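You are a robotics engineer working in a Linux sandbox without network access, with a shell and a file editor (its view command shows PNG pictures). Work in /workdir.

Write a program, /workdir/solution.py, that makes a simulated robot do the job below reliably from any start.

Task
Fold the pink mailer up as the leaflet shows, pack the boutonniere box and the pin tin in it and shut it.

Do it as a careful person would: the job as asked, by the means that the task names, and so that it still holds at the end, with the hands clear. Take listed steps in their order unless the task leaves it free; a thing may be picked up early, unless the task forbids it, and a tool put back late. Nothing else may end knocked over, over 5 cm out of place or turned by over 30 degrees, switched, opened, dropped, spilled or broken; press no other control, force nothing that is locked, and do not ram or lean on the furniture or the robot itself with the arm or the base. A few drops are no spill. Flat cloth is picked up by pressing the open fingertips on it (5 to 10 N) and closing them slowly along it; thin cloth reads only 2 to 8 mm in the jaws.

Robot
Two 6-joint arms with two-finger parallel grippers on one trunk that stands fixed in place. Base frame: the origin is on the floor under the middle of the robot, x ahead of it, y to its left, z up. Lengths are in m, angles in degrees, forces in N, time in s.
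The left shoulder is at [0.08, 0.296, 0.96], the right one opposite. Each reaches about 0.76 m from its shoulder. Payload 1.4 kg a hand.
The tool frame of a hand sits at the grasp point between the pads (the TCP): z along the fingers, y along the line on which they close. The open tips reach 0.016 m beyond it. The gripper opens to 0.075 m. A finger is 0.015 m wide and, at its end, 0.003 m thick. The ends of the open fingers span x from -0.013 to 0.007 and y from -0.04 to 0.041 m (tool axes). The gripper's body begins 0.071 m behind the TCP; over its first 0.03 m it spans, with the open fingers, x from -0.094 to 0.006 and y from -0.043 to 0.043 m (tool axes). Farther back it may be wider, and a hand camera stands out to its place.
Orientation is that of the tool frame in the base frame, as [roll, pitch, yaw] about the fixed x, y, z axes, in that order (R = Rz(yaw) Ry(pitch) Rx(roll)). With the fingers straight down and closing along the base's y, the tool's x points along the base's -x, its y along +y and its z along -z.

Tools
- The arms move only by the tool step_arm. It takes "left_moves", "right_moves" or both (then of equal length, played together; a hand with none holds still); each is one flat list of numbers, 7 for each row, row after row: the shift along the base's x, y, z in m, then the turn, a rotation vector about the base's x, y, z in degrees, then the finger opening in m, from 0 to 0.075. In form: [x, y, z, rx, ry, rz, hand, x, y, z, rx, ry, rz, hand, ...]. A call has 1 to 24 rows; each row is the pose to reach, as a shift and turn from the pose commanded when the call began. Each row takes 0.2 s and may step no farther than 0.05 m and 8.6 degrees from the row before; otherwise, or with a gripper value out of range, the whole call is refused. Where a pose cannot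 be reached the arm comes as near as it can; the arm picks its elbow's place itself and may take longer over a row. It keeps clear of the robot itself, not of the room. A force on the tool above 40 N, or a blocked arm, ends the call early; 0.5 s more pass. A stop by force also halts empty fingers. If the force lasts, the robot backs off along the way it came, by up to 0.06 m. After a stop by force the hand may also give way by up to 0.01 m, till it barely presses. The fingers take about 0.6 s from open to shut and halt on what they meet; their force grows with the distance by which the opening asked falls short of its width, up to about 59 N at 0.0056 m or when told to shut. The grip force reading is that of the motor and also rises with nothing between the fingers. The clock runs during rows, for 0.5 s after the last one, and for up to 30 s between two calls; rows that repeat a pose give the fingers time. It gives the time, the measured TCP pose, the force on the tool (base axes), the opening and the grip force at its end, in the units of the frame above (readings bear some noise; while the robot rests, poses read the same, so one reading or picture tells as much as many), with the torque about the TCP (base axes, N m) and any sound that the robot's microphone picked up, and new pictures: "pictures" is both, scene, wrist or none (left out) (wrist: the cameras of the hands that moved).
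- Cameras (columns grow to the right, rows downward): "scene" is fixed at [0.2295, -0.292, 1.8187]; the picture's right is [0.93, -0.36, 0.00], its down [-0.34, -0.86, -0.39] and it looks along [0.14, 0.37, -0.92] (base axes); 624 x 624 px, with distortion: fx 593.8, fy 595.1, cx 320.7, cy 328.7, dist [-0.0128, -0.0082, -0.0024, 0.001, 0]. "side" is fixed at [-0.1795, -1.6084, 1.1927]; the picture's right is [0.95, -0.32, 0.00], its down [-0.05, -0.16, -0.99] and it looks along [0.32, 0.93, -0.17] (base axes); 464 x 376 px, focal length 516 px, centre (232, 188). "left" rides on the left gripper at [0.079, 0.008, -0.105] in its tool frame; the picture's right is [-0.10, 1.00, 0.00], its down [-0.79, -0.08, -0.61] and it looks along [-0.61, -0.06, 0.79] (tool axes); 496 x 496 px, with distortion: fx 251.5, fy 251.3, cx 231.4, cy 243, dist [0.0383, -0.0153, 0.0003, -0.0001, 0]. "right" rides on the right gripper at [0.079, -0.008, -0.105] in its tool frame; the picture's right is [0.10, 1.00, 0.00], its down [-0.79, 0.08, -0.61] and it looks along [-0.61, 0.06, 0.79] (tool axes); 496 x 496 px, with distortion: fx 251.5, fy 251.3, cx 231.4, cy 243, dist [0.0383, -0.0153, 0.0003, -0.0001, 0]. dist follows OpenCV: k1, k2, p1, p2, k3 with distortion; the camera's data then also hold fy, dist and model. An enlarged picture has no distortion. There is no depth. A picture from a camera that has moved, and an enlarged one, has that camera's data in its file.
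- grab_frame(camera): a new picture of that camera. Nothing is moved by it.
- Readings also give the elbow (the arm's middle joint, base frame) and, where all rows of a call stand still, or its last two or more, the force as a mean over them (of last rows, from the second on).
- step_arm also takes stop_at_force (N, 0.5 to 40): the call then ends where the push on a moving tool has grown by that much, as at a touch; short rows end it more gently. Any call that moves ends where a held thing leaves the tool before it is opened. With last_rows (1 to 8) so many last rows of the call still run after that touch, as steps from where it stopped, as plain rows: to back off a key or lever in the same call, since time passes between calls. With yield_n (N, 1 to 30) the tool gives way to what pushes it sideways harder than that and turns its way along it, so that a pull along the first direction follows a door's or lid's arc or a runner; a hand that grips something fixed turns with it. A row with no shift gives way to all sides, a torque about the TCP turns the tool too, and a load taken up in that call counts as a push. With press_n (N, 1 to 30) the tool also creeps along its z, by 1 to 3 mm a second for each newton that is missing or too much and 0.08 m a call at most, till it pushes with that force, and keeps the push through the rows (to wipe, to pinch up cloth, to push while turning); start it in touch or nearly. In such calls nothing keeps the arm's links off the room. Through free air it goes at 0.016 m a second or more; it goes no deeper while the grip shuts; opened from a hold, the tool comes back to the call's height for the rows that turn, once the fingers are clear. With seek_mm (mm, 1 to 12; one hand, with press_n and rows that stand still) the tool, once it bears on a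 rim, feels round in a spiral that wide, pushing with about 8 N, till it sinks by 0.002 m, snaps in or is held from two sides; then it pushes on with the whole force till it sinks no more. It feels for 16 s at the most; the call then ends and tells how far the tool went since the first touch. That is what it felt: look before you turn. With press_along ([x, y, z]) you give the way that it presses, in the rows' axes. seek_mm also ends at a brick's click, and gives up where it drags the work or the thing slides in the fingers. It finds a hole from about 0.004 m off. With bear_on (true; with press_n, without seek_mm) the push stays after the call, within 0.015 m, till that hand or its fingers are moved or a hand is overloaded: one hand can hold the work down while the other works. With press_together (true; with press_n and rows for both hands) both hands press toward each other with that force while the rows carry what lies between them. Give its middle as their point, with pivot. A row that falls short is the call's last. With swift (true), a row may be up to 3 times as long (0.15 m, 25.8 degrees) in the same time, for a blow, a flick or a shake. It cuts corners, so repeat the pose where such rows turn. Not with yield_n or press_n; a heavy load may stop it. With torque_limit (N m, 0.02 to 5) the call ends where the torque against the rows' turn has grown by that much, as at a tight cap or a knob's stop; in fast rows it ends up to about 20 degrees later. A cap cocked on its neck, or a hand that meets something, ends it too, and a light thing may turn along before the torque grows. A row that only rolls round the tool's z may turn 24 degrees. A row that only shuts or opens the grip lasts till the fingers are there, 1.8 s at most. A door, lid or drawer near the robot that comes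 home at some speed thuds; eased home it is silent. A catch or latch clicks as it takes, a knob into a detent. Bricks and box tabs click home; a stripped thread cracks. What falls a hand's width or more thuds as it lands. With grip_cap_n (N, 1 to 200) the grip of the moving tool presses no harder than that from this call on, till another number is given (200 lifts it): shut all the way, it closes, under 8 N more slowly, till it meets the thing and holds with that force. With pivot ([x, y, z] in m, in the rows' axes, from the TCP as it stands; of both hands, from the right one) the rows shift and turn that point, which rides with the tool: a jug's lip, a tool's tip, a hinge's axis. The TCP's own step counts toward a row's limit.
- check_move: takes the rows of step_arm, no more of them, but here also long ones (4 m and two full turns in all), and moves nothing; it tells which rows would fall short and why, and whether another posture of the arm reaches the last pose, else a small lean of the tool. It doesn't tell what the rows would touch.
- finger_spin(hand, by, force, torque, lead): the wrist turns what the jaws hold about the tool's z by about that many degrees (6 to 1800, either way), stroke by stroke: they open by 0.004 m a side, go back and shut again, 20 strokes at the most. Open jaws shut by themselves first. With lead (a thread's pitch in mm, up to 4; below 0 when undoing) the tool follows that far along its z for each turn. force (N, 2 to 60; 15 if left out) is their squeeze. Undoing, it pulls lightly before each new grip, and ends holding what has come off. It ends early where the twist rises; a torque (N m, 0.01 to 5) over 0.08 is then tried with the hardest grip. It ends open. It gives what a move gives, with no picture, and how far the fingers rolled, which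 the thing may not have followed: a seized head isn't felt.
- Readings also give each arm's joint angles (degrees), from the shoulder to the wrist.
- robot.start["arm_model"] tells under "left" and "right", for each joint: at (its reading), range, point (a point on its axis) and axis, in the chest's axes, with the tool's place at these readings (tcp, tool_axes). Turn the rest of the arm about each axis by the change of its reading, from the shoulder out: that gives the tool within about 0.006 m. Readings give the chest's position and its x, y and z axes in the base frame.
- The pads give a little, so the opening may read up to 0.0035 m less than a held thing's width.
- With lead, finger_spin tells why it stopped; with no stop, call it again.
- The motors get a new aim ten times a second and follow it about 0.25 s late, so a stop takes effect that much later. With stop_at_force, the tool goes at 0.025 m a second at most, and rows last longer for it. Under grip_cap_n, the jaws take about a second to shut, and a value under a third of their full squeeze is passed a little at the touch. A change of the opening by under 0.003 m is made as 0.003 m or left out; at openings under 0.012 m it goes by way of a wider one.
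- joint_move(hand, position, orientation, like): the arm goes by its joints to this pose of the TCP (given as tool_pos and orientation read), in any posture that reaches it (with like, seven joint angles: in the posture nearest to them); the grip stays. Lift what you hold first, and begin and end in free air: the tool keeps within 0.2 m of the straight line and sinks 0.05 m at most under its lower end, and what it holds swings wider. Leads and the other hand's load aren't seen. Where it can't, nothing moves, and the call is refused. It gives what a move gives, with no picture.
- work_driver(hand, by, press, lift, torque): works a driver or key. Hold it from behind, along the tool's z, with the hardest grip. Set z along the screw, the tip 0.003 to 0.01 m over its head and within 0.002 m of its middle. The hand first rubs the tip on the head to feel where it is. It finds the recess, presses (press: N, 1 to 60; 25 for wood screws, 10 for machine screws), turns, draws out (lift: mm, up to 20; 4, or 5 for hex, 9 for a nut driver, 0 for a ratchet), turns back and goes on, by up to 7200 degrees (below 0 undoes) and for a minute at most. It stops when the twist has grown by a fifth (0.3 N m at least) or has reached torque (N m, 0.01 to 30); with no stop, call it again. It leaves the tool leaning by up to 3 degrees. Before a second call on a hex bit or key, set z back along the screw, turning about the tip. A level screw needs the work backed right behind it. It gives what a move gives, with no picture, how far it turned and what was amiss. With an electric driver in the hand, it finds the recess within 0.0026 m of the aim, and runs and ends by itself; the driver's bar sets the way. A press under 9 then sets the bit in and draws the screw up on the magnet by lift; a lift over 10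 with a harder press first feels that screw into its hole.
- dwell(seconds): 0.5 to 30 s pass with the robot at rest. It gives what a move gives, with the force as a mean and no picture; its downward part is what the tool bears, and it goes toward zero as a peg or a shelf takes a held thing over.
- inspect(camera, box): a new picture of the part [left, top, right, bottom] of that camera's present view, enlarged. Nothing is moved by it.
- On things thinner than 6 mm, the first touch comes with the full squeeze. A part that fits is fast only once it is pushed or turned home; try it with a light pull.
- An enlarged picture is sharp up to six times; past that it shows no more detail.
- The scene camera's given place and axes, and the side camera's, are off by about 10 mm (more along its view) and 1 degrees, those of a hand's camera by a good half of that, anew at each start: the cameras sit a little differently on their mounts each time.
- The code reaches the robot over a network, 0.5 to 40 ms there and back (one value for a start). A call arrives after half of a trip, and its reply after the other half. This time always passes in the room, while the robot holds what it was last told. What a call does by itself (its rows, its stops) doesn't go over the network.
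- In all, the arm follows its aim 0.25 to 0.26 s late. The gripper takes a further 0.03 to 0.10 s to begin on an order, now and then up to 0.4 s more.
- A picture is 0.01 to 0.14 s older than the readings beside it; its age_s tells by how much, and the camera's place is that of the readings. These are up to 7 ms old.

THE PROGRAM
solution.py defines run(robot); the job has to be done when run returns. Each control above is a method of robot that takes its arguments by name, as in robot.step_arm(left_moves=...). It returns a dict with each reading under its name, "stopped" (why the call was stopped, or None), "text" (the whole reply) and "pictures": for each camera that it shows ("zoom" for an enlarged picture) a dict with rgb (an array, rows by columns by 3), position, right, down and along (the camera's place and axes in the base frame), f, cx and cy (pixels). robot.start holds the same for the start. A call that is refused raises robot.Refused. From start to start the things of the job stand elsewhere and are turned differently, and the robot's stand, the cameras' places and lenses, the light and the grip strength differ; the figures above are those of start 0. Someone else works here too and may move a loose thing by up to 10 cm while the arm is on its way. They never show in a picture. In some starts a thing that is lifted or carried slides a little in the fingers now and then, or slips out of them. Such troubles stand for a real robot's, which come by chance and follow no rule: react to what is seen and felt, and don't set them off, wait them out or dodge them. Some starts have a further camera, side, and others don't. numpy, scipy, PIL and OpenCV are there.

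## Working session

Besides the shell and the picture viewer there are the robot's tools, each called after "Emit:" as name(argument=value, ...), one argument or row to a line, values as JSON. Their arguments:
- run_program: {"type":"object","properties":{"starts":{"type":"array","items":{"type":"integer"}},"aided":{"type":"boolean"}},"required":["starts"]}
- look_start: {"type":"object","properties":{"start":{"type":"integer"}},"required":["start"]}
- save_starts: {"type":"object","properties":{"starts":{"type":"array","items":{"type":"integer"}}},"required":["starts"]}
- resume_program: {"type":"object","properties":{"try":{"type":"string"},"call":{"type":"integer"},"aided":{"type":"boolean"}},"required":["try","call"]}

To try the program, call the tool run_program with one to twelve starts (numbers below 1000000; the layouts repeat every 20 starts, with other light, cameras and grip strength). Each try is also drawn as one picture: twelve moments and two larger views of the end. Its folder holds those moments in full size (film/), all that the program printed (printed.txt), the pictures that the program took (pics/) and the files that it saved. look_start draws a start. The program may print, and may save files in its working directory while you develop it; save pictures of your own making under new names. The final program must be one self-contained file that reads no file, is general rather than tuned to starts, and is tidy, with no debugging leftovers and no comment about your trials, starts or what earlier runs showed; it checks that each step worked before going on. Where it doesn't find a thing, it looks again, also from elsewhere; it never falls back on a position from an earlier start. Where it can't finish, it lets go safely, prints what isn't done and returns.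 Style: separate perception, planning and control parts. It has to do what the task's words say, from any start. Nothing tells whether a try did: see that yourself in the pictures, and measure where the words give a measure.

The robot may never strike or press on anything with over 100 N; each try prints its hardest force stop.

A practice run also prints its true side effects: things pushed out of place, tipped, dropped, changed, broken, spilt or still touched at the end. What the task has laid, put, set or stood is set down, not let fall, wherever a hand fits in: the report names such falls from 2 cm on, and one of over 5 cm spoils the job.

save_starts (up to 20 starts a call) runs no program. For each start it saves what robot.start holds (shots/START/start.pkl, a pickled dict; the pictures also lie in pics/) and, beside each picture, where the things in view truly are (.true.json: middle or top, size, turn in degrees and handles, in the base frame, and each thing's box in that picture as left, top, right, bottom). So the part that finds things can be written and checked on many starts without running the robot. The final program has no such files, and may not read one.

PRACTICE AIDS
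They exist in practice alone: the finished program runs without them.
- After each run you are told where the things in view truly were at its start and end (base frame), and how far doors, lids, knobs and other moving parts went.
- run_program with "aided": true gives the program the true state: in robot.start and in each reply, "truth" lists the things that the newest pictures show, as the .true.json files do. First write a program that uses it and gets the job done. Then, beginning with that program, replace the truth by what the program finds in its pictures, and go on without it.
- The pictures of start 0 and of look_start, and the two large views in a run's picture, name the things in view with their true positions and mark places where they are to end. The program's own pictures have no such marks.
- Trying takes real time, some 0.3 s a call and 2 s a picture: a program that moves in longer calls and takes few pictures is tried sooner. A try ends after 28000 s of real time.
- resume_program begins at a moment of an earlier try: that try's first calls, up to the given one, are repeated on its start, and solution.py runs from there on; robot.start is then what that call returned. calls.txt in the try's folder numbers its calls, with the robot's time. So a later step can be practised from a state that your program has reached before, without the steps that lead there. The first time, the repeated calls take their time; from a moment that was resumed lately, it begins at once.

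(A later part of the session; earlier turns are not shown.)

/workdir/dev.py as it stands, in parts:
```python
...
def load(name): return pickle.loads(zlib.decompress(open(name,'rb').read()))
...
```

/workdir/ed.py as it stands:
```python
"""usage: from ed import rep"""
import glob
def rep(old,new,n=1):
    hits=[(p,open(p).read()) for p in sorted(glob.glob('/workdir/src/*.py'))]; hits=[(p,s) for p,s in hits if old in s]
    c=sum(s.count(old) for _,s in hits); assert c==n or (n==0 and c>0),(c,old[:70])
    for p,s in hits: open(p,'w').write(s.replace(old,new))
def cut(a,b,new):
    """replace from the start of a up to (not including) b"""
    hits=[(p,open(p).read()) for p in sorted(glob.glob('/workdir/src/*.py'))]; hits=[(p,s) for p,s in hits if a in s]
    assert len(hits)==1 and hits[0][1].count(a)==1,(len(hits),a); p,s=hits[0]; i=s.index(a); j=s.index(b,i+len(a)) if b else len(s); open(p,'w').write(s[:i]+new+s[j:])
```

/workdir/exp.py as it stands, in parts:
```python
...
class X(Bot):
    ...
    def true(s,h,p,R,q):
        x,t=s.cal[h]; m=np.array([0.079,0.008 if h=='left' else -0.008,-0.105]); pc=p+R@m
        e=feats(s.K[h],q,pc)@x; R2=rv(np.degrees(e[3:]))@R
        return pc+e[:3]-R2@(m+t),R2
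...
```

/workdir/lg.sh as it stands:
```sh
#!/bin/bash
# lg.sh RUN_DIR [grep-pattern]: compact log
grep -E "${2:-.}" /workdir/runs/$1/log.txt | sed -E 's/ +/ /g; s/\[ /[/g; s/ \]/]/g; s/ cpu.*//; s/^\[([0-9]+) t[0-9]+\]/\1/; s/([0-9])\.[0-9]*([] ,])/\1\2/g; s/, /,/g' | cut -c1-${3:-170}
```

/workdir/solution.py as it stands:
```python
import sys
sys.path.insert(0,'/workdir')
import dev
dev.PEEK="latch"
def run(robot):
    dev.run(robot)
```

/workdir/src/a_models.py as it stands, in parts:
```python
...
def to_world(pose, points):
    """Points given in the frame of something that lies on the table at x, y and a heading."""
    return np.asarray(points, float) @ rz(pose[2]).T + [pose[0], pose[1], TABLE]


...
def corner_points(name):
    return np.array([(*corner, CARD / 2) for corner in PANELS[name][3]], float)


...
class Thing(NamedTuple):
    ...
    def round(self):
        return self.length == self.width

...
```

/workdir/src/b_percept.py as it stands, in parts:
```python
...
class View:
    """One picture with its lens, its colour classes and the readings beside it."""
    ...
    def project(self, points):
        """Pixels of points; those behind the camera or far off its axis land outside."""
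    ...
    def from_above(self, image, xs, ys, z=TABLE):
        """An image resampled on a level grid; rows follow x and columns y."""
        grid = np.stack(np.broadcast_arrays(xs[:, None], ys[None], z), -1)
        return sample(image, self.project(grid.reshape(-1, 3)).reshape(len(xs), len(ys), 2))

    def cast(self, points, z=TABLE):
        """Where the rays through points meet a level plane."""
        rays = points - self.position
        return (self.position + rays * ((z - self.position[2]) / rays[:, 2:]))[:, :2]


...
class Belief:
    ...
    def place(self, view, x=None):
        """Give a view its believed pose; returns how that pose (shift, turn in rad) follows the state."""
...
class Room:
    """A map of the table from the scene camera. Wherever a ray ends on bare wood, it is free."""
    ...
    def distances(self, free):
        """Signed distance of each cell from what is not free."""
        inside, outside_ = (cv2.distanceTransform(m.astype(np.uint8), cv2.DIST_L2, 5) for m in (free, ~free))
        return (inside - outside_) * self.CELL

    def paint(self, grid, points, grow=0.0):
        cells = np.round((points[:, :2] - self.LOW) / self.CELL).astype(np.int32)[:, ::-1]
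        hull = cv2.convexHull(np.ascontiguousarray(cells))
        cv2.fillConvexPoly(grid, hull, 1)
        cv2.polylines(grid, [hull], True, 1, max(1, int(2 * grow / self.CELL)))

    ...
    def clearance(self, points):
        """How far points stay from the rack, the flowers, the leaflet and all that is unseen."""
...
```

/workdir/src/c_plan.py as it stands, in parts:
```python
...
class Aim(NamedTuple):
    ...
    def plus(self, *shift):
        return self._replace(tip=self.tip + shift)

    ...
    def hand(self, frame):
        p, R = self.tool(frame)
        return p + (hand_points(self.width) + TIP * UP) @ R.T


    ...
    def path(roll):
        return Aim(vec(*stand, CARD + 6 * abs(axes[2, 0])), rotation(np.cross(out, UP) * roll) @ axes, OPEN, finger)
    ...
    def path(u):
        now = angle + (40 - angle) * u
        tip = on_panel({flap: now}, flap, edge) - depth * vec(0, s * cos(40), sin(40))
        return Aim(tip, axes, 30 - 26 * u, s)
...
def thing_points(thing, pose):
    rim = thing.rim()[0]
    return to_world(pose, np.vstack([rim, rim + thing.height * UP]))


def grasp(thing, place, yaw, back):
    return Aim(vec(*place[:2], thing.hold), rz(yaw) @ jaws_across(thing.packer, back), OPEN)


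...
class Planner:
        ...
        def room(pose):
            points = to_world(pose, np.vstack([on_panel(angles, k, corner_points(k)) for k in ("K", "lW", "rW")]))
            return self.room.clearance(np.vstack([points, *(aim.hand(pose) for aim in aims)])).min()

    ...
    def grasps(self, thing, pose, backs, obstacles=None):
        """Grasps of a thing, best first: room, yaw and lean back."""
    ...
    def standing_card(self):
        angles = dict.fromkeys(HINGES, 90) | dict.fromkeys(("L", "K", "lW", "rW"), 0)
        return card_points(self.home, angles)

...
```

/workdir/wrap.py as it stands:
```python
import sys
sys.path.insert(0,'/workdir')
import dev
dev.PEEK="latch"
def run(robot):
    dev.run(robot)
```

```bash
cd /workdir && grep "=====" runs/067_start3/log.txt && cp wrap.py solution.py && sed -i 's/dev.PEEK="latch"/dev.PEEK="latch"/' solution.py && cat mock.py | head -50
```

```text
[278 t380] ===== 4 fold up the back wall
[319 t461] ===== 5 fold up the front wall
[369 t542] ===== 6 fold in the first two ears
[437 t653] ===== 7 fold in the other ears and roll the first side wall
"""offline dry run: readings follow commands, perception believes what is expected"""
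import sys; sys.path.insert(0,'/workdir')
import dev; from dev import *
import clear
from scipy.spatial.transform import Rotation as Rot
OWN=[k for k in NAMES for _ in CARD_POINTS[k]]
class Refused(Exception): pass
class Mock:
    Refused=Refused
    def __init__(s,job):
        s.job=job; s.t=0; s.n=0; s.cmd={h:list(job.arms.sent[h]) for h in SIDE}; s.q={h:read_arm(job.arms.reply,h)[0] for h in SIDE}; s.w={h:75. for h in SIDE}; s.worst={}; s.bad=0
    def reply(s):
        r={'text':'','stopped':None,'t':s.t}
        for h in SIDE:
            p,R,w=s.cmd[h]; q=np.insert(s.q[h],2,0)
            r|={h+'_tool_pos':p/1000,h+'_orientation':Rot.from_matrix(R).as_euler('xyz',degrees=True),h+'_joint angles':q,h+'_width':s.w[h]/1000,h+'_wrist_force':[0,0,0]}
        return r
    def note(s,k,v,lim,x=''):
        if v<lim:
            w=where(); d=s.worst.setdefault(w,{}); h=RIGHT if k[0]=='r' else LEFT; b=s.job.belief; p,R=b.true_tool(h,s.q[h],*s.cmd[h][:2])
            d[k]=min(d.get(k,(99,)),(round(v),tuple(to_local(b.pose,p+R[:,2]*16).round().astype(int).tolist()),x))
    def step_arm(s,**a):
        s.n+=1; rows={h:np.array(a[h+'_moves']).reshape(-1,7) for h in SIDE if h+'_moves' in a}; c0={h:list(s.cmd[h]) for h in SIDE}; n=len(next(iter(rows.values()))); assert 1<=n<=24 and all(len(r)==n for r in rows.values())
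        b=s.job.belief; w=where(); s.t+=.5+.2*n
        for i in range(n):
            for h,r in rows.items():
                p=c0[h][0]+r[i,:3]*1000; R=rotation(r[i,3:6])@c0[h][1]
                assert norm(p-s.cmd[h][0])<50 and norm(rotvec(R@s.cmd[h][1].T))<8.6,('long row',w)
                ch=b.chains[h]; s.q[h],e=min(ch.inverse(p,R,s.q[h]),ch.inverse(p,R),key=lambda t:t[1]) if s.bad else ch.inverse(p,R,s.q[h]); s.bad=max(0,s.bad-1)+20*(e>2); s.cmd[h]=[p,R,r[i,6]*1000]
                if e>2: s.note(h[0]+'IK',-e,0)
                m=np.minimum(s.q[h]-ch.limits[:,0],ch.limits[:,1]-s.q[h]); s.note(h[0]+'jt',m.min(),3,f'j{m.argmin()}={s.q[h][m.argmin()]:.0f}')
                floor=3 if re.search('drag|front_gripped|crease_tuck|latch',w) else 47 if re.search('pick|park|pack|set_down',w) else 68 if 'prise' in w else 0
                s.w[h]=max(s.cmd[h][2],floor if s.cmd[h][2]<floor else 0)
            T={h:b.true_tool(h,s.q[h],*s.cmd[h][:2]) for h in SIDE}; H={h:(T[h][0]+T[h][1][:,2]*16,T[h][1],s.w[h]) for h in SIDE}
            if norm(H[LEFT][0]-H[RIGHT][0])<300: s.note('hands',clear.handgap(H[LEFT],H[RIGHT]),38)
            for h in rows:
                pts=H[h][0]+hand_points(s.w[h])@H[h][1].T
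                s.note(h[0]+'board',clear.board(H[h][0]-[0,0,730],H[h][1],s.w[h],0),5); s.note(h[0]+'room',s.job.planner.room.clearance(pts).min(),8)
                if not re.search('pick|pack|park|set_down|draw',w) and s.stage<9:
                    for t,pl in s.job.places.items(): s.note(h[0]+t.name[:3],clear.sdf((thing_points(t,pl)-H[h][0])@H[h][1],s.w[h]).min(),8)
                if n>1 and re.search('withdraw|approach|pick|pack|park',w.split('>')[-1]):
                    g=clear.sdf((card_points(b.pose,b.angles)-H[h][0])@H[h][1],s.w[h]); s.note(h[0]+'card',g.min(),8,OWN[g.argmin()])
        r=s.reply()
        if 'latch' in w: r['heard']='click'
        return r
    def dwell(s,seconds): s.t+=seconds; return s.reply()
    def check_move(s,**a): return {'text':'ok'}
def look(s,reply,cameras,shift,doubts):
    M.looks+=len(cameras)
    for k,(a,_,_) in doubts.items(): s.belief.expect(k,a,1)
```

```bash
cd /workdir && sed -n 50,80p mock.py; timeout 500 python3 mock.py 12 runs/060_start3 2>&1 | tail -40 | cut -c1-220
```

```text
    for k,(a,_,_) in doubts.items(): s.belief.expect(k,a,1)
    return [None]
sl0=Job.drag
def drag(s,sl): print('  drag',sl[:4],sl.goal); sl0(s,sl)
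Job.drag=drag
Eyes.look=look; Eyes.whole=lambda s,c,r:None; Belief.see=lambda s,v:1
E.find_thing=lambda v,t,*a:M.job.places[t]
d0=Job.draw_in
def draw(s,t): d0(s,t); print('  draw',t.name); s.places[t][:2]-=[55,10]
Job.draw_in=draw
def touch(s,h,aim): s.move(h,[aim]); return aim
Arms.touch=touch
for d in sys.argv[2:]:
    job=load(d+'/ck1.z')[0]; M=Mock(job); M.looks=0; job.arms.robot=job.eyes.robot=M; print('#',d,job.belief.pose,job.planner.home,*job.places.values())
    for i,(name,step) in list(enumerate(job.steps()))[1:int(sys.argv[1])+1]:
        t=time.time(); M.worst={}; M.stage=i
        try: job.do(step)
        except Unfinished as e: print('UNFINISHED',e); break
        if i==1: print(' ',job.first,job.belief.pose,*job.places.values(),f'cpu{time.time()-t:.0f}')
        for k,v in M.worst.items():
          if not(len(v)==1 and (re.search('push_front|front_wall>act',k) and 'hands' in v or min(v.values())[0]>=5)): print('  ',i,k,' '.join(f'{a}:{b}' for a,b in v.items()))
    print('  t',round(M.t),'calls',M.n,'pics',M.looks)
# runs/060_start3 [354.9 -18.7  -4.6] [425. -10.   0.] [ 468. -238.  -47.] [483.  356.5   0. ]
  left [354.9 -18.7  -4.6] [ 552. -247.    0.] [483.  356.5   0. ] cpu1
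  drag ('lI', 'left', 30, 8) [425. -10.   0.]
   6 ear>act>withdraw lcard:(4, (16, 119, 148), 'lW')
  t 1028 calls 599 pics 107
```

Emit:
resume_program(
  try="067_start3",
  call=437,
  aided=true,
)

```text
start 3: the program ran to its end; ended at 1150 s after 380 calls; force stops 8, the hardest at 57 N; side effects: none; picture: runs/068_start3/film.png
truly, at the start (base frame, m): pink mailer middle [0.357, -0.023, 0.731], turned -95.0 degrees; boutonniere box middle [0.467, -0.245, 0.742], turned 132.0 degrees; pink mailer inside top [0.361, -0.023, 0.733], turned -95.0 degrees; pin tin middle [0.489, 0.353, 0.739], turned 49.0 degrees; pink mailer left wall top middle [0.371, 0.134, 0.731], turned to 0.0 degrees (shut 90.0, open 0.0); pink mailer left inner wall middle [0.374, 0.169, 0.731], turned to 0.0 degrees (shut 90.0, open 0.0); pink mailer left outer wall middle [0.368, 0.098, 0.731], turned to -0.0 degrees (shut 90.0, open 0.0); pink mailer left front ear middle [0.279, 0.095, 0.731], turned to -0.0 degrees (shut 90.0, open 0.0); pink mailer left back ear middle [0.454, 0.079, 0.731], turned to 0.0 degrees (shut 90.0, open 0.0); short cream rose middle [0.336, 0.383, 0.808], turned -90.0 degrees; short cream rose middle [0.246, 0.383, 0.808], turned -90.0 degrees; pink mailer front wall middle [0.269, -0.015, 0.731], turned to 0.0 degrees (shut 90.0, open 0.0); pink mailer left lid wing middle [0.542, 0.062, 0.731], turned to 0.0 degrees (shut 90.0, open 0.0); pink mailer back wall middle [0.446, -0.031, 0.731], turned to -0.0 degrees (shut 90.0, open 0.0); short red rose middle [0.336, 0.459, 0.808], turned -90.0 degrees; pink mailer lid middle [0.533, -0.038, 0.731], turned to -0.0 degrees (shut 90.0, open 0.0)
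truly, at the end (base frame, m): pink mailer middle [0.425, -0.004, 0.731], turned -88.0 degrees; boutonniere box middle [0.429, -0.028, 0.745], turned -178.0 degrees; pink mailer inside top [0.429, -0.004, 0.733], turned -88.0 degrees; pin tin middle [0.489, 0.353, 0.739], turned 49.0 degrees; pink mailer left lid wing middle [0.482, 0.099, 0.852], turned to -5.8 degrees (shut 90.0, open 0.0); pink mailer left wall top middle [0.422, 0.081, 0.797], turned to 80.6 degrees (shut 90.0, open 0.0); short cream rose middle [0.335, 0.385, 0.808], turned -86.0 degrees; pink mailer right lid wing middle [0.487, -0.103, 0.852], turned to -1.2 degrees (shut 90.0, open 0.0); pink mailer left outer wall middle [0.421, 0.085, 0.764], turned to 89.6 degrees (shut 90.0, open 0.0); pink mailer left front ear middle [0.39, 0.08, 0.763], turned to 89.5 degrees (shut 90.0, open 0.0); pink mailer left inner wall middle [0.422, 0.078, 0.766], turned to 98.7 degrees (shut 90.0, open 0.0); pink mailer right wall top middle [0.428, -0.089, 0.797], turned to 80.3 degrees (shut 90.0, open 0.0); pink mailer left back ear middle [0.453, 0.083, 0.763], turned to 89.5 degrees (shut 90.0, open 0.0); pink mailer right front ear middle [0.396, -0.09, 0.763], turned to 89.5 degrees (shut 90.0, open 0.0); pink mailer right outer wall middle [0.428, -0.092, 0.764], turned to 89.6 degrees (shut 90.0, open 0.0); pink mailer right inner wall middle [0.427, -0.085, 0.766], turned to 99.0 degrees (shut 90.0, open 0.0)
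truly, parts that move: pink mailer left wall top turns from 90 (shut) to 0 (open) degrees: 0 at the start, -0.2 to 98.2 on the way, 80.6 at the end; pink mailer left inner wall turns from 90 (shut) to 0 (open) degrees: 0 at the start, 0 to 110.3 on the way, 98.7 at the end; pink mailer left outer wall turns from 90 (shut) to 0 (open) degrees: -0 at the start, -0.7 to 90.5 on the way, 89.6 at the end; pink mailer left front ear turns from 90 (shut) to 0 (open) degrees: -0 at the start, -27.9 to 153.3 on the way, 89.5 at the end; pink mailer left back ear turns from 90 (shut) to 0 (open) degrees: 0 at the start, -34 to 153 on the way, 89.5 at the end; pink mailer front wall turns from 90 (shut) to 0 (open) degrees: 0 at the start, 0 to 147 on the way, 89.3 at the end; pink mailer left lid wing turns from 90 (shut) to 0 (open) degrees: 0 at the start, -30.6 to 53.5 on the way, -5.8 at the end; pink mailer back wall turns from 90 (shut) to 0 (open) degrees: -0 at the start, -0 to 149.6 on the way, 89.3 at the end
resumed ('067_start3', 7)
UNFINISHED pack the pin tin stopped in row 16 (left hand): the force on the tool passed its limit at 46 N (the readings are from after the stop); the commanded pose is now the measured one
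```

```bash
cd /workdir && ./lg.sh 068_start3 "." 190 | grep -v "touch \|200 ->" | sed -E 's/(lFE|lBE|rFE|rBE)=[0-9]+(\([0-9?!]+\))? //g; s/the commanded pose.*measured one//; s/\(the readings are from[^)]*\)?//g' | tail -n +12 | cut -c1-175 | head -120
```

```text
523 look first_side>square_walls sr [93,80] [417 -6 -0] d[-2 4 0] F=77 B=90 lI=20 lW=25(24) rI=19
526 look square_walls>push_front>approach r [72] [418 -6 -0] d[-1 5 0] F=77 B=90 lI=20 lW=25 rI=19
532 look first_side>square_walls sr [93,75] [417 -6 -0] d[-2 4 0] F=88 B=90 lI=19 lW=25 rI=20
535 look side_wall>stand_up>approach r [83] [418 -6 0] d[-2 4 0] F=89 B=90 lI=19 lW=24 rI=20
547 follow first_side>side_wall>stand_up r aim [-12 -62 113] tip [-12 -61 115] lead [1 0 1] F [-0,-1,1]
552 look first_side>side_wall sr [94,90] [418 -6 -0] d[-2 4 0] F=88 B=91 lI=19 lW=24 rO=44 rI=27(26)
570 follow first_side>side_wall>crease r aim [-12 -67 58] tip [-11 -66 59] lead [-6 -8 -7] F [-1,0,3]
576 look first_side>side_wall>check_crease sr [94,84] [418 -6 0] d[-2 4 0] F=88 B=90 lI=19 lW=25 rO=40 rT=43 rI=26
578 look first_side>side_wall>check_crease sr [93,87] [418 -6 0] d[-2 4 0] F=88 B=90 lI=19 lW=24 rO=40 rT=50(44) rI=19(26!)
596 follow first_side>side_wall>roll r aim [-12 -71 20] tip [-12 -70 20] lead [-5 -8 -5] F [-2,-1,4]
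601 jaws side_wall>roll>latch r 2 9 -> 18 F=88 B=90 rO=89 rT=79 rI=90
607 jaws side_wall>roll>latch r 2 35 -> 10 F=88 B=90 rO=90 rT=69 rI=110
612 jaws side_wall>roll>latch r 2 9 -> 10 F=88 B=90 rO=90 rT=69 rI=110
616 NOTE heard: click,click side_wall>roll>latch
624 look first_side>side_wall>check_roll sr [92,65] [417 -7 -0] d[-1 4 0] F=88 B=90 lI=20 lW=24 rO=90 rT=80(69?!) rI=99
628 ===== 8 roll the second side wall
631 look second_side>holding>approach r [95] [417 -7 -1] d[-2 4 0] F=89 B=90 lI=21 lW=25 rO=90 rT=80 rI=99
644 look second_side>flatten_wing>approach l [92] [417 -8 -0] d[-3 3 0] F=89 B=90 lI=21 lW=24 rO=90 rT=80 rI=99
651 follow second_side>flatten_wing l aim [92 120 122] tip [91 121 122] lead [2 1 2] F [-2,1,1]
657 look second_side sl [93,93] [418 -8 -0] d[-2 4 0] F=88 B=90(88) L=-5(-2) lI=21 lW=-7(24?!) rO=90 rT=80 rI=99 rW=-3
660 look side_wall>stand_up>approach l [80] [418 -8 -0] d[-2 4 0] F=88 B=90(88) L=-5(-2) lI=21 lW=-7(24?!) rO=90 rT=80 rI=99
671 follow second_side>side_wall>stand_up l aim [-12 61 113] tip [-12 62 113] lead [1 -1 -0] F [0,1,1]
676 look second_side>side_wall sl [95,97] [418 -8 -0] d[-2 4 0] F=88 B=90(88) L=-4(-2) K=3 lO=45 lI=25(23) lW=-7(24?!) rO=90 rT=80 rI=99
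692 follow second_side>side_wall>crease l aim [-12 67 59] tip [-10 65 60] lead [-10 9 -8] F [-0,0,3]
698 look second_side>side_wall>check_crease sl [93,83] [418 -7 -0] d[-1 4 0] F=88 B=90(88) L=-4(-2?) lO=41(39) lT=38(48!) lI=31(23!) lW=-7 rO=90 rT=80 rI=99
700 look second_side>side_wall>check_crease sl [92,80] [418 -7 -0] d[-1 4 0] F=88 B=90(88) L=-4(-2?) lO=41 lT=41(48!) lI=28(23) lW=-7 rO=90 rT=80 rI=99
720 follow second_side>side_wall>roll l aim [-12 71 20] tip [-12 70 20] lead [-4 9 -5] F [-2,1,6]
721 NOTE stopped in row 2 (left hand): the held thing left the tool; the commanded pose is now the measured o stopped in row 2 (left hand): the held thing left the tool; the c
726 jaws side_wall>roll>latch l 2 9 -> 12 F=89 B=88 lO=90 lT=70 lI=106 rO=90 rT=80 rI=99
731 jaws side_wall>roll>latch l 2 35 -> 9 F=89 B=88 lO=90 lT=70 lI=110 rO=90 rT=80 rI=99
736 jaws side_wall>roll>latch l 2 9 -> 13 F=89 B=88 lO=90 lT=71 lI=104 rO=90 rT=80 rI=99
748 jaws side_wall>roll>latch l 2 9 -> 9 F=89 B=88 lO=90 lT=70 lI=110 rO=90 rT=80 rI=99
752 NOTE heard: click,click side_wall>roll>latch
760 look second_side>side_wall>check_roll sl [95,75] [418 -0 1] d[-1 4 0] F=88 B=90 lO=90 lT=80(70?!) lI=107(99!) lW=-6 rO=90 rT=80 rI=99
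764 ===== 9 pack the boutonniere box
768 find pack>pick bou right [550 -245 0] true [551 -253 179 12]
775 jaws pack>pick r 30 15 -> 45 
778 look pack s [99] [421 0 2] d[-2 4 0] F=89 B=90 lO=90 lT=80 lI=99 lW=-6 rO=90 rT=80 rI=99
788 look pack s [97] [422 1 2] d[-2 4 0] F=89 B=90 lO=90 lT=80 lI=99 lW=-6 rO=90 rT=80 rI=99
788 ===== 10 pack the pin tin
790 NOTE stopped in row 16 (left hand): the force on the tool passed its limit at 46 N ; the commande
790 BACK OFF ('left','right') stopped in row 16 (left hand): the force on the tool passed its limit at 46 N 
791 NOTE stopped in row 3 (left hand): the force on the tool passed its limit at 52 N ; the commanded
796 look find_again slr [96,78,54] [422 0 2] d[-2 4 0] F=89 B=90 lO=90 lT=80 lI=99 lW=-6 rO=90 rT=80 rI=99
798 NOTE stopped in row 16 (left hand): the force on the tool passed its limit at 47 N ; the commande
798 BACK OFF ('left','right') stopped in row 16 (left hand): the force on the tool passed its limit at 47 N 
799 NOTE stopped in row 4 (left hand): the force on the tool passed its limit at 57 N ; the commanded
804 look find_again slr [97,80,59] [422 1 2] d[-2 4 0] F=89 B=90 lO=90 lT=80 lI=99 lW=-6 rO=90 rT=80 rI=99
806 NOTE stopped in row 16 (left hand): the force on the tool passed its limit at 56 N ; the commande
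806 BACK OFF ('left','right') stopped in row 16 (left hand): the force on the tool passed its limit at 56 N 
807 NOTE stopped in row 3 (left hand): the force on the tool passed its limit at 52 N ; the commanded
812 look find_again slr [96,90,55] [422 0 2] d[-2 4 0] F=89 B=90 lO=90 lT=80 lI=99 lW=-6 rO=90 rT=80 rI=99
814 NOTE stopped in row 16 (left hand): the force on the tool passed its limit at 46 N ; the commande
814 BACK OFF ('left','right') stopped in row 16 (left hand): the force on the tool passed its limit at 46 N 
815 NOTE stopped in row 3 (left hand): the force on the tool passed its limit at 54 N ; the commanded
817 UNFINISHED stopped in row 16 (left hand): the force on the tool passed its limit at 46 N ; 
```

View /workdir/runs/068_start3/film.png

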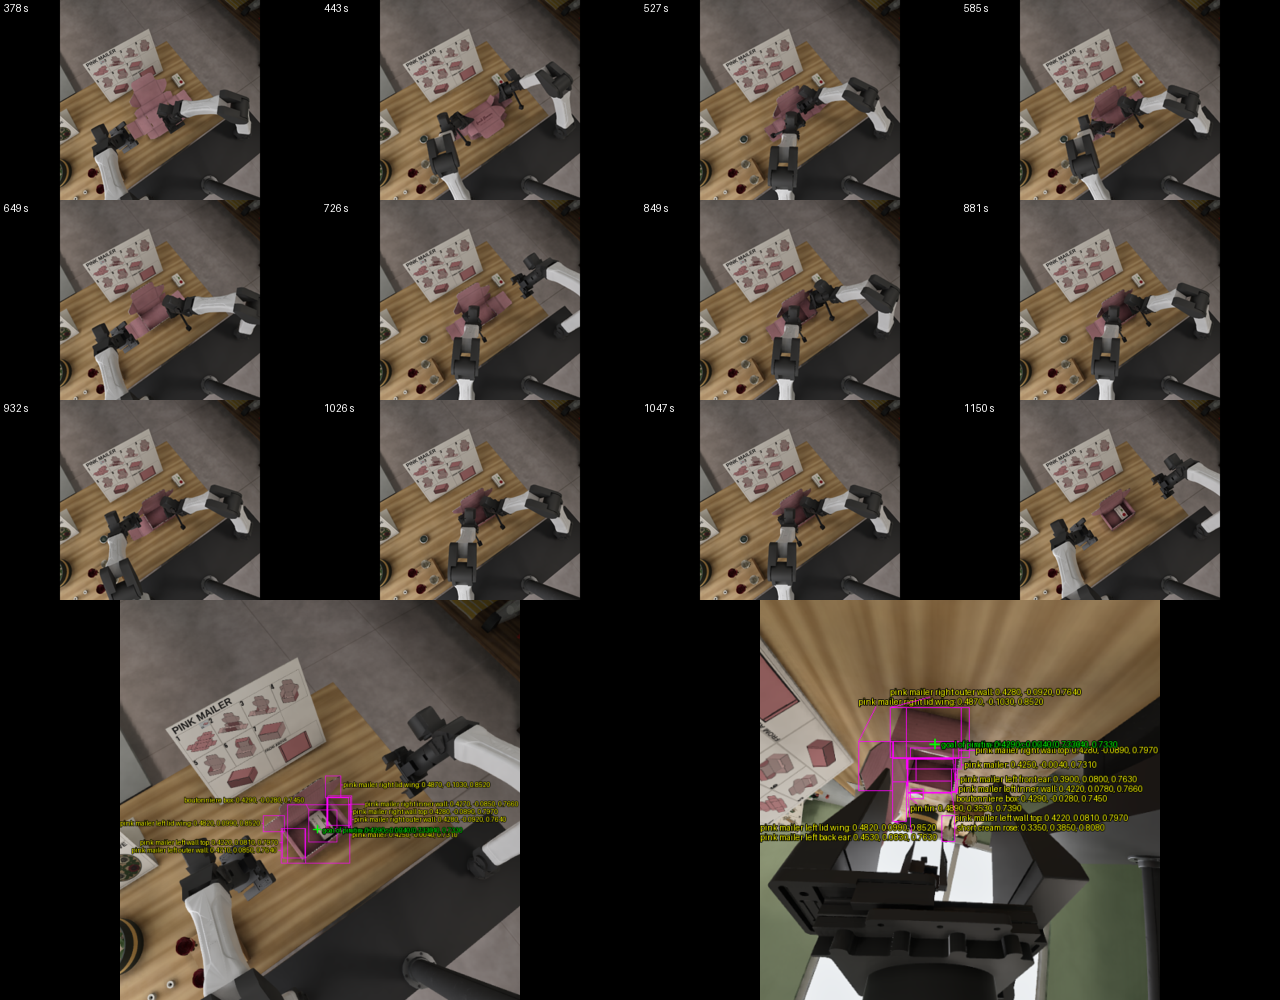

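```bash
cd /workdir && cat > t.py <<'E'
import sys; sys.path.insert(0,'/workdir')
from dev import *
job=load('runs/068_start3/ck10.z')[0]
pl=job.planner; place=job.places[TIN]; print(place)
g=pl.grasps(TIN,place,[35],pl.standing_card()); print(np.round(g,1))
v=pl.room.view; im=v.rgb.astype(np.uint8).copy(); S=4
x0,y0,x1,y1=0,300,260,560
im=cv2.resize(im[y0:y1,x0:x1],None,fx=S,fy=S,interpolation=cv2.INTER_CUBIC)
aim=grasp(TIN,place,*g[0][1:]).plus(0,0,55); P=aim.hand(WORLD); c=pl.room.clearance(P)
for p,k in zip(v.project(P),c): cv2.circle(im,tuple(((p-[x0,y0])*S).astype(int)),2,(0,255,0) if k>20 else (0,0,255),-1)
X,Y=np.meshgrid(pl.room.xs,pl.room.ys,indexing='ij'); m=(np.abs(pl.room.distance)<5)
for p in v.project(np.c_[X[m],Y[m],np.full(m.sum(),730.)]): cv2.circle(im,tuple(((p-[x0,y0])*S).astype(int)),1,(255,255,0),-1)
cv2.imwrite('v/a.png',im[...,::-1])
print(P[P[:,0]<400].round())
E
python3 t.py; python3 - <<'E'
import json,glob
d=json.load(open('/workdir/shots/3/pics/000_scene.true.json'))
d=d if isinstance(d,list) else d.get('things',d)
for t in d:
    if 'mailer' not in t['name']: print({k:v for k,v in t.items() if k in('name','centre','size','yaw','top')})
E
```

```text
[483. 357.   0.]
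[[  24.5    0.    35. ]
 [  23.8   20.    35. ]
 [  23.2   40.    35. ]
 [  22.5   60.    35. ]
 [  21.8   80.    35. ]
 [  21.8  -80.    35. ]
 [  21.2  100.    35. ]
 [  14.3  -60.    35. ]
 [  13.2  -20.    35. ]
 [   3.8  -40.    35. ]
 [ -13.6 -100.    35. ]]
[[ 397.  357.  929.]
 [ 378.  357.  956.]
 [ 393.  388.  966.]
 [ 393.  326.  966.]
 [ 360.  357.  982.]
 [ 375.  388.  992.]
 [ 375.  326.  992.]
 [ 342.  357. 1008.]
 [ 356.  388. 1018.]
 [ 386.  388. 1039.]
 [ 386.  326. 1039.]
 [ 356.  326. 1018.]
 [ 362.  337.  851.]
 [ 343.  337.  879.]
 [ 362.  377.  851.]
 [ 343.  377.  879.]
 [ 329.  337.  828.]
 [ 310.  337.  856.]
 [ 329.  377.  828.]
 [ 310.  377.  856.]]
{'name': 'boutonniere box', 'centre': [0.467, -0.245, 0.742], 'size': [0.09, 0.046, 0.024], 'yaw': 132.0}
{'name': 'pin tin', 'centre': [0.489, 0.353, 0.739], 'size': [0.048, 0.048, 0.018], 'yaw': 49.0}
{'name': 'short cream rose', 'centre': [0.336, 0.383, 0.808], 'size': [0.046, 0.046, 0.14], 'yaw': -90.0}
{'name': 'short cream rose', 'centre': [0.246, 0.383, 0.808], 'size': [0.046, 0.046, 0.14], 'yaw': -90.0}
{'name': 'short red rose', 'centre': [0.336, 0.459, 0.808], 'size': [0.046, 0.046, 0.14], 'yaw': -90.0}
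```

View /workdir/v/a.png

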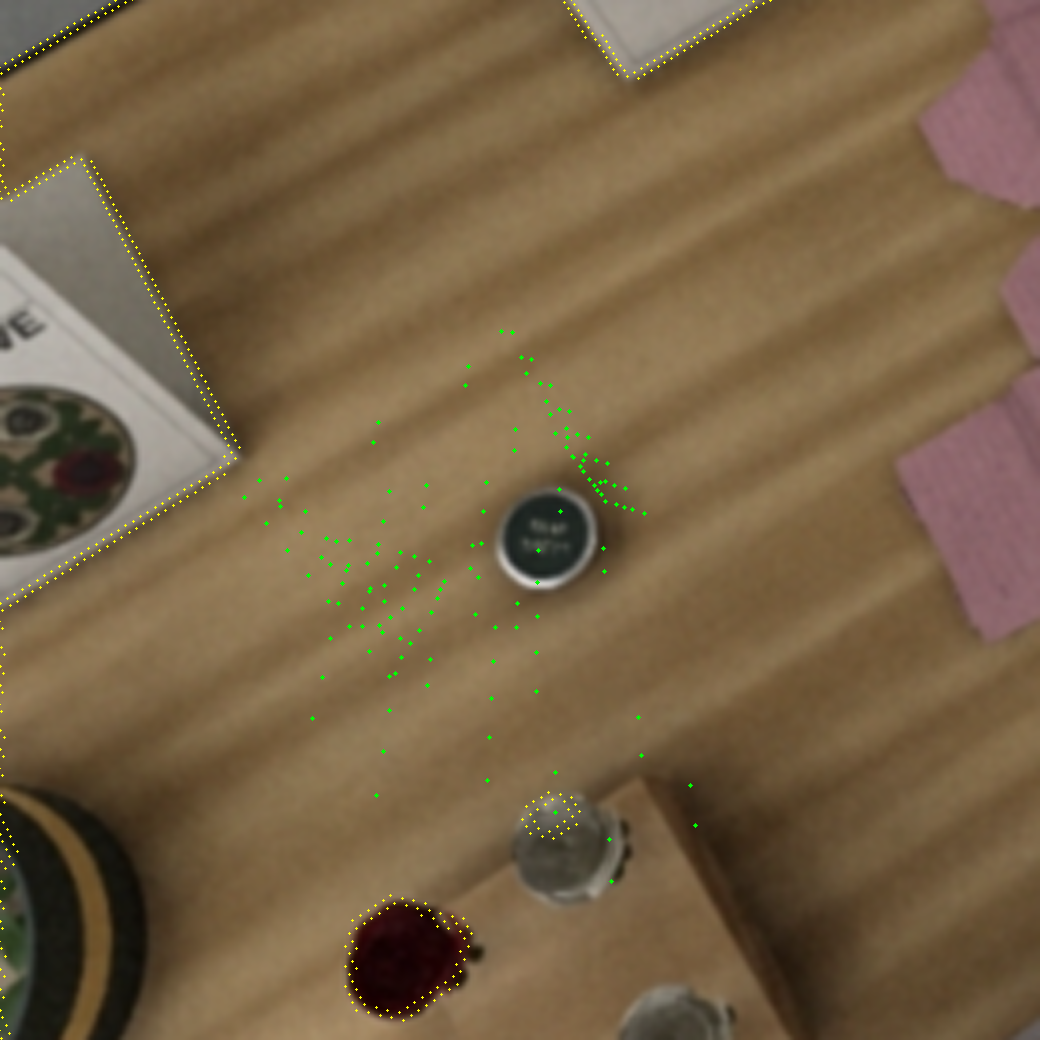

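```bash
cd /workdir && cat > t.py <<'E'
import json,pickle,sys; sys.path.insert(0,'/workdir')
from dev import *
ims=[]
for n in range(20):
    d=json.load(open(f'shots/{n}/pics/000_scene.true.json')); d=d if isinstance(d,list) else d.get('things',d)
    R=[(t['name'].split()[1][0],*(np.array(t['centre'][:2])*1000).astype(int).tolist()) for t in d if 'rose' in t['name']]
    o={t['name'][:8]:(np.array(t['centre'][:2])*1000).astype(int).tolist() for t in d if 'rose' not in t['name'] and 'mailer' not in t['name'] and 'bouto' not in t['name']}
    print(n,R,o)
    s=pickle.load(open(f'shots/{n}/start.pkl','rb')); v=View('scene',s['pictures']['scene'],s)
    xs,ys=np.arange(650,100,-2.),np.arange(650,150,-2.)
    ims.append(v.from_above(v.rgb,xs,ys).astype(np.uint8))
cv2.imwrite('v/a.png',np.vstack([np.hstack(ims[i*5:i*5+5]) for i in range(4)])[...,::-1])
E
python3 t.py
```

```text
0 [('c', 296, 483), ('c', 386, 483)] {'pin tin': [299, 377]}
1 [('c', 296, 483), ('c', 386, 483)] {'pin tin': [509, 418]}
2 [('r', 286, 559), ('c', 286, 483), ('r', 196, 559), ('c', 196, 483), ('r', 240, 522)] {'pin tin': [448, 316], 'tube cap': [240, 742], 'hat box': [420, 772]}
3 [('c', 336, 383), ('c', 246, 383), ('r', 336, 459)] {'pin tin': [489, 353]}
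4 [('c', 246, 483), ('r', 246, 559), ('c', 336, 483), ('r', 336, 559), ('r', 290, 522)] {'pin tin': [576, 253]}
5 [('c', 286, 483), ('c', 196, 483), ('r', 286, 559), ('r', 240, 522)] {'pin tin': [287, 394]}
6 [('c', 296, 483), ('r', 296, 559), ('c', 386, 483), ('r', 386, 559), ('r', 340, 522)] {'pin tin': [477, 454], 'tube cap': [340, 742]}
7 [('r', 246, 609), ('c', 246, 533), ('r', 336, 609), ('c', 336, 533), ('r', 290, 572)] {'pin tin': [532, 373], 'tube cap': [290, 792], 'hat box': [470, 822]}
8 [('r', 286, 459), ('c', 286, 383), ('r', 196, 459), ('c', 196, 383), ('r', 240, 422)] {'pin tin': [502, 304]}
9 [('c', 336, 483), ('c', 246, 483), ('r', 336, 559)] {'pin tin': [280, 375]}
10 [('r', 336, 459), ('r', 246, 459), ('c', 336, 383), ('c', 246, 383), ('r', 290, 422)] {'pin tin': [494, 301], 'tube cap': [290, 643]}
11 [('c', 246, 433), ('r', 246, 509), ('c', 336, 433), ('r', 336, 509), ('r', 290, 472)] {'pin tin': [546, 275], 'tube cap': [290, 632]}
12 [('r', 346, 559), ('c', 346, 483), ('r', 436, 559), ('c', 436, 483), ('r', 390, 522)] {'pin tin': [456, 414], 'tube cap': [390, 743], 'hat box': [570, 773]}
13 [('r', 296, 459), ('c', 296, 383), ('r', 386, 459), ('c', 386, 383), ('r', 340, 422)] {'pin tin': [590, 391]}
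14 [('c', 346, 533), ('c', 436, 533), ('r', 346, 609), ('r', 390, 572)] {'pin tin': [621, 407]}
15 [] {'pin tin': [408, 294]}
16 [('r', 336, 459), ('r', 246, 459), ('c', 336, 383), ('c', 246, 383), ('r', 290, 422)] {'pin tin': [476, 327], 'tube cap': [290, 643]}
17 [('r', 286, 509), ('c', 286, 433), ('r', 196, 509), ('c', 196, 433), ('r', 240, 472)] {'pin tin': [478, 308], 'tube cap': [240, 693], 'hat box': [420, 723]}
18 [] {'pin tin': [246, 363]}
19 [('c', 296, 483), ('c', 386, 483)] {'pin tin': [375, 327]}
```

View /workdir/v/a.png

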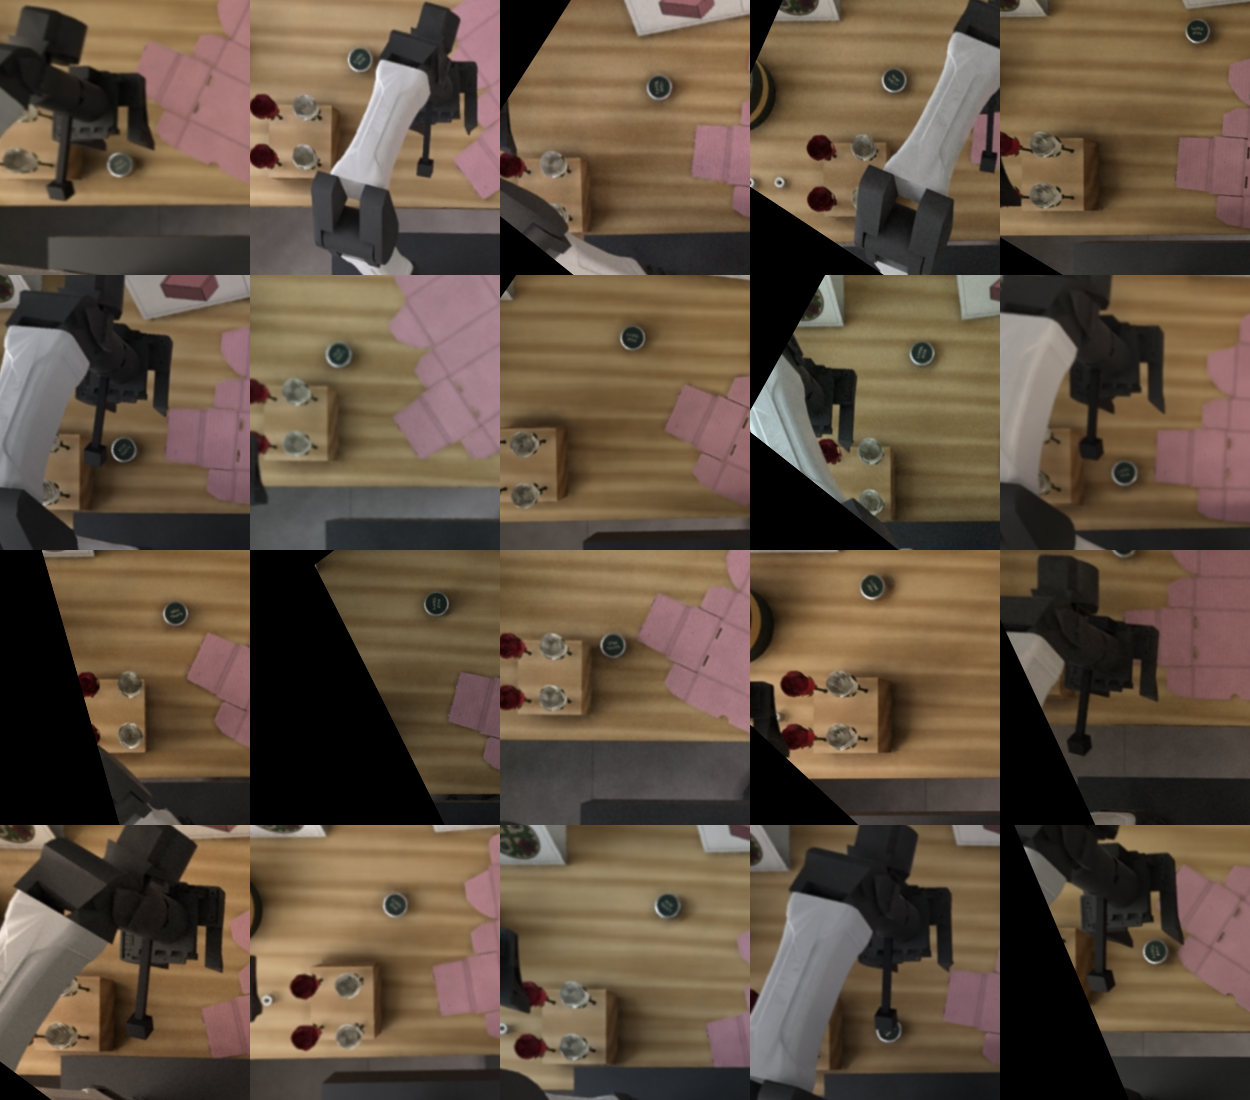

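```bash
cd /workdir && cat > t.py <<'E'
import json,pickle,sys; sys.path.insert(0,'/workdir')
from dev import *
job=load('runs/068_start3/ck10.z')[0]; v=job.planner.room.view; job.belief.place(v)
ims=[]
def draw(v,cx,cy):
    S=4; c=v.project(vec(cx,cy+40,780))[0].astype(int); x0,y0=max(c[0]-80,0),min(c[1]-80,624-160)
    im=cv2.resize(v.rgb.astype(np.uint8)[y0:y0+160,x0:x0+160],None,fx=S,fy=S,interpolation=cv2.INTER_CUBIC)
    def L(a,b,col): p=((v.project(np.array([a,b],float))-[x0,y0]+.5)*S).astype(int); cv2.line(im,tuple(p[0]),tuple(p[1]),col,1)
    for z,col in((730,(0,255,255)),(780,(0,255,0))):
        C=[(cx-70,cy-25,z),(cx+70,cy-25,z),(cx+70,cy+100,z),(cx-70,cy+100,z)]
        for i in range(4): L(C[i],C[i-1],col)
    for dx in(-45,45):
        for dy in(0,76): L((cx+dx,cy+dy,738),(cx+dx,cy+dy,878),(255,0,255))
    return im
ims.append(draw(v,291,383))
s=pickle.load(open('shots/13/start.pkl','rb')); ims.append(draw(View('scene',s['pictures']['scene'],s),341,383))
cv2.imwrite('v/a.png',np.hstack(ims)[...,::-1])
E
python3 t.py
```

```text
(no output)
```

View /workdir/v/a.png

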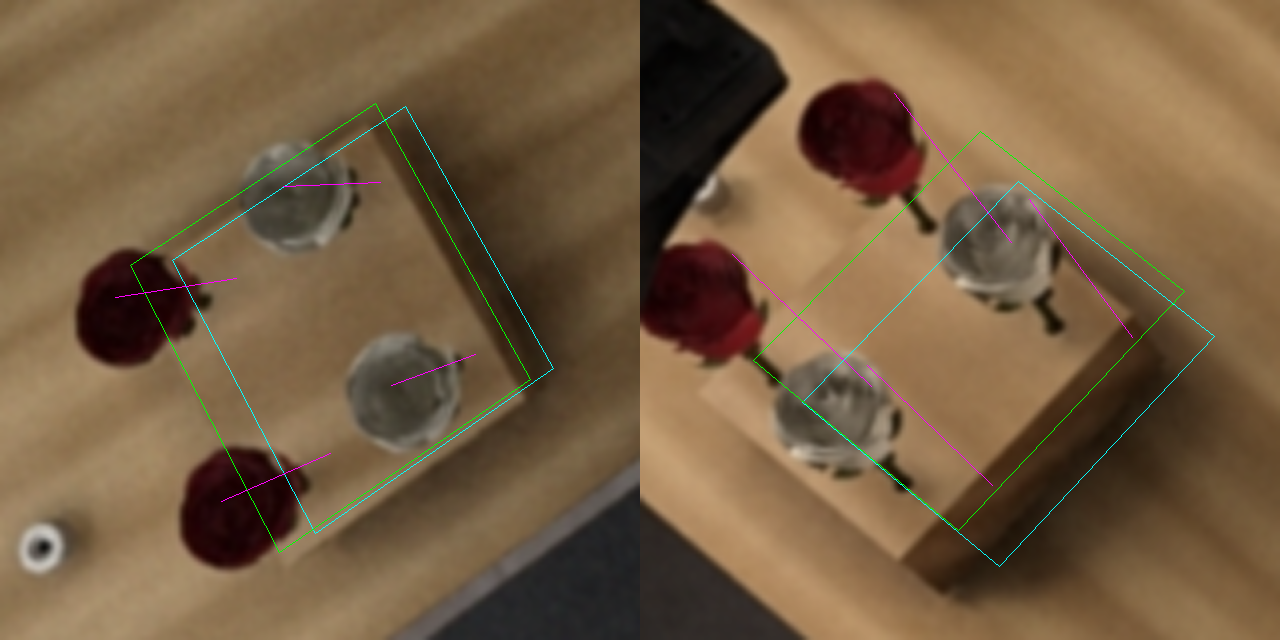

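```bash
cd /workdir && python3 - <<'E'
from ed import rep,cut
rep('''        self.warm = np.clip(''','''        self.bare = self.wood * ((g - b) / total > 0.62 * np.median(((g - b) / total)[table]))
        self.warm = np.clip(''')
cut('    TALLEST, LEAFLET_SLOPE','    def distances(','''    TALLEST, FLOWER_HEADS, LEAFLET_SLOPE = 165.0, 135.0, 0.52

    def __init__(self, view, covers):
        """covers: convex sets of points for what lies on the table and is known already."""
        self.view = view
        self.xs, self.ys = (np.arange(low, high, self.CELL) for low, high in zip(self.LOW, self.HIGH))
        bare = self.bare_at(TABLE, covers)
        for low, high in self.flowers(covers):
            column = np.array([(x, y, z) for x in (low[0], high[0]) for y in (low[1], high[1])
                               for z in (TABLE, TABLE + self.FLOWER_HEADS)])
            self.paint(bare, view.cast(column), value=0)
        bare = cv2.morphologyEx(bare, cv2.MORPH_OPEN, np.ones((11, 11), np.uint8))
        _, labels, stats, _ = cv2.connectedComponentsWithStats(bare)
        self.bare = labels == 1 + stats[1:, cv2.CC_STAT_AREA].argmax()
        self.right = np.median(self.ys[self.bare[self.bare.sum(1) > 100].argmax(1)])
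        self.front = np.median(self.xs[self.bare[:, self.bare.sum(0) > 60].argmax(0)])
        beyond = (self.xs[:, None] < self.front + 20) | (self.ys[None] < self.right + 20)
        self.distance = self.distances(self.bare | beyond & (self.ys[None] < 300))

    def bare_at(self, z, covers):
        """The cells of a level plane through which bare wood or a known thing is seen."""
        bare = (self.view.from_above(self.view.bare, self.xs, self.ys, z) > 0.3).astype(np.uint8)
        for points in covers:
            self.paint(bare, self.view.cast(points, z), 10)
        return cv2.morphologyEx(bare, cv2.MORPH_CLOSE, np.ones((3, 3), np.uint8))

    def flowers(self, covers):
        """The rack looks like the table, but its flowers tell where it is: a square for each head."""
        z = TABLE + self.FLOWER_HEADS
        seen = self.view.from_above(np.ones_like(self.view.bare), self.xs, self.ys, z) > 0.9
        blobs = cv2.connectedComponentsWithStats((seen & (self.bare_at(z, covers) == 0)).astype(np.uint8))[2]
        for column, row, wide, high, area in blobs[1:]:
            low = self.LOW + self.CELL * vec(row, column)
            if low[1] > 300 and 25 < area < 400:
                yield low - 3, low + self.CELL * vec(high, wide) + 1

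''')
rep('''    def paint(self, grid, points, grow=0.0):''','''    def paint(self, grid, points, grow=0.0, value=1):''')
rep('''        cv2.fillConvexPoly(grid, hull, 1)
        cv2.polylines(grid, [hull], True, 1, max''','''        cv2.fillConvexPoly(grid, hull, value)
        cv2.polylines(grid, [hull], True, value, max''')
E
ls runs/060_start3 runs/061_start0 runs/063_start17; ls runs | grep -E "^0(59|6)"
```

```text
runs/060_start3:
calls.txt
ck0.z
ck1.z
film
film.png
log.txt
looks
pics
printed.txt
solution.py

runs/061_start0:
calls.txt
ck0.z
ck1.z
ck2.z
film
film.png
log.txt
looks
pics
printed.txt
solution.py

runs/063_start17:
calls.txt
ck0.sig
ck0.z
ck1.sig
ck1.z
ck2.sig
ck2.z
film
film.png
log.txt
looks
pics
printed.txt
solution.py
059_start1
059_start3
060_start0
060_start1
060_start14
060_start17
060_start3
060_start6
060_start8
061_start0
061_start17
061_start3
062_start17
063_start17
063_start3
064_start3
065_start3
066_start3
067_start3
068_start3
```

```bash
cd /workdir && python3 - <<'E'
from ed import rep,cut
cut('        bare = self.bare_at(TABLE, covers)','        _, labels, stats','''        bare = cv2.morphologyEx(self.bare_at(TABLE, covers), cv2.MORPH_OPEN, np.ones((3, 3), np.uint8))
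        rack = np.zeros_like(bare)
        for low, high in self.flowers(covers):
            self.paint(rack, view.cast(np.array([(x, y, z) for x in (low[0], high[0]) for y in (low[1], high[1])
                                                 for z in (TABLE, TABLE + self.FLOWER_HEADS)])))
        rack = cv2.morphologyEx(rack, cv2.MORPH_CLOSE, np.ones((13, 13), np.uint8)) > 0
''')
rep('''        self.distance = self.distances(self.bare | beyond & (self.ys[None] < 300))''','''        self.bare &= ~rack
        self.distance = self.distances(self.bare | beyond & ~rack)''')
rep('''    def paint(self, grid, points, grow=0.0, value=1):''','''    def paint(self, grid, points, grow=0.0):''')
rep('''        cv2.fillConvexPoly(grid, hull, value)
        cv2.polylines(grid, [hull], True, value, max''','''        cv2.fillConvexPoly(grid, hull, 1)
        cv2.polylines(grid, [hull], True, 1, max''')
E
cat > remap.py <<'E'
import sys; sys.path.insert(0,'/workdir')
from dev import *
def remap(job,pose=None,places=None):
    v=job.planner.room.view; r,g,b=cv2.split(v.rgb); total=r+g+b+30; table=v.wood>0.7
    v.bare=v.wood*((g-b)/total>0.62*np.median(((g-b)/total)[table]))
    covers=[to_world(pose,corner_points(n)) for n in NAMES]+[thing_points(t,p) for t,p in places.items()]
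    job.planner.room=Room(v,covers)
if __name__=='__main__':
  ims=[]
  for n in (0,1,3,6,8,14,17):
    job=load(f'runs/060_start{n}/ck1.z')[0]; remap(job,job.belief.pose,job.places); pl=job.planner; R=pl.room
    im=R.view.from_above(R.view.rgb,R.xs,R.ys).astype(np.uint8); im[np.abs(R.distance)<5]=(0,255,255); ims.append(im[::-1,::-1].copy())
    print(n,R.front,R.right,job.places[TIN],np.round(pl.grasps(TIN,job.places[TIN],[35],pl.standing_card())[:2]).tolist(),np.round(pl.grasps(TIN,job.places[TIN],[-25,0,20,35])[:2]).tolist())
  cv2.imwrite('v/a.png',np.vstack([np.hstack((ims+[0*ims[0]])[i*4:i*4+4]) for i in range(2)])[...,::-1])
E
python3 remap.py
```

```text
0 208.0 -268.0 [282. 382.   0.] [[22.0, 80.0, 35.0], [12.0, 100.0, 35.0]] [[22.0, 80.0, 35.0], [21.0, -40.0, -25.0]]
1 220.0 -272.0 [504.  419.5   0. ] [[23.0, 40.0, 35.0], [22.0, 60.0, 35.0]] [[24.0, 20.0, 20.0], [24.0, 40.0, 20.0]]
3 172.0 -368.0 [483.  356.5   0. ] [[24.0, 20.0, 35.0], [23.0, 40.0, 35.0]] [[24.0, 20.0, 20.0], [24.0, 20.0, 35.0]]
6 216.0 -268.0 [468.  457.5   0. ] [[1.0, 80.0, 35.0], [-10.0, 60.0, 35.0]] [[22.0, -60.0, -25.0], [21.0, -80.0, -25.0]]
8 164.0 -368.0 [496.5 311.5   0. ] [[24.0, 0.0, 35.0], [24.0, 20.0, 35.0]] [[25.0, 0.0, 20.0], [24.0, 0.0, 35.0]]
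14 276.0 -232.0 [627.5 398.5   0. ] [[24.0, 0.0, 35.0], [24.0, 20.0, 35.0]] [[24.0, 0.0, 35.0], [24.0, 20.0, 35.0]]
17 140.0 -320.0 [468.  314.5   0. ] [[24.0, 0.0, 35.0], [24.0, 20.0, 35.0]] [[25.0, 0.0, 20.0], [24.0, 0.0, 35.0]]
```

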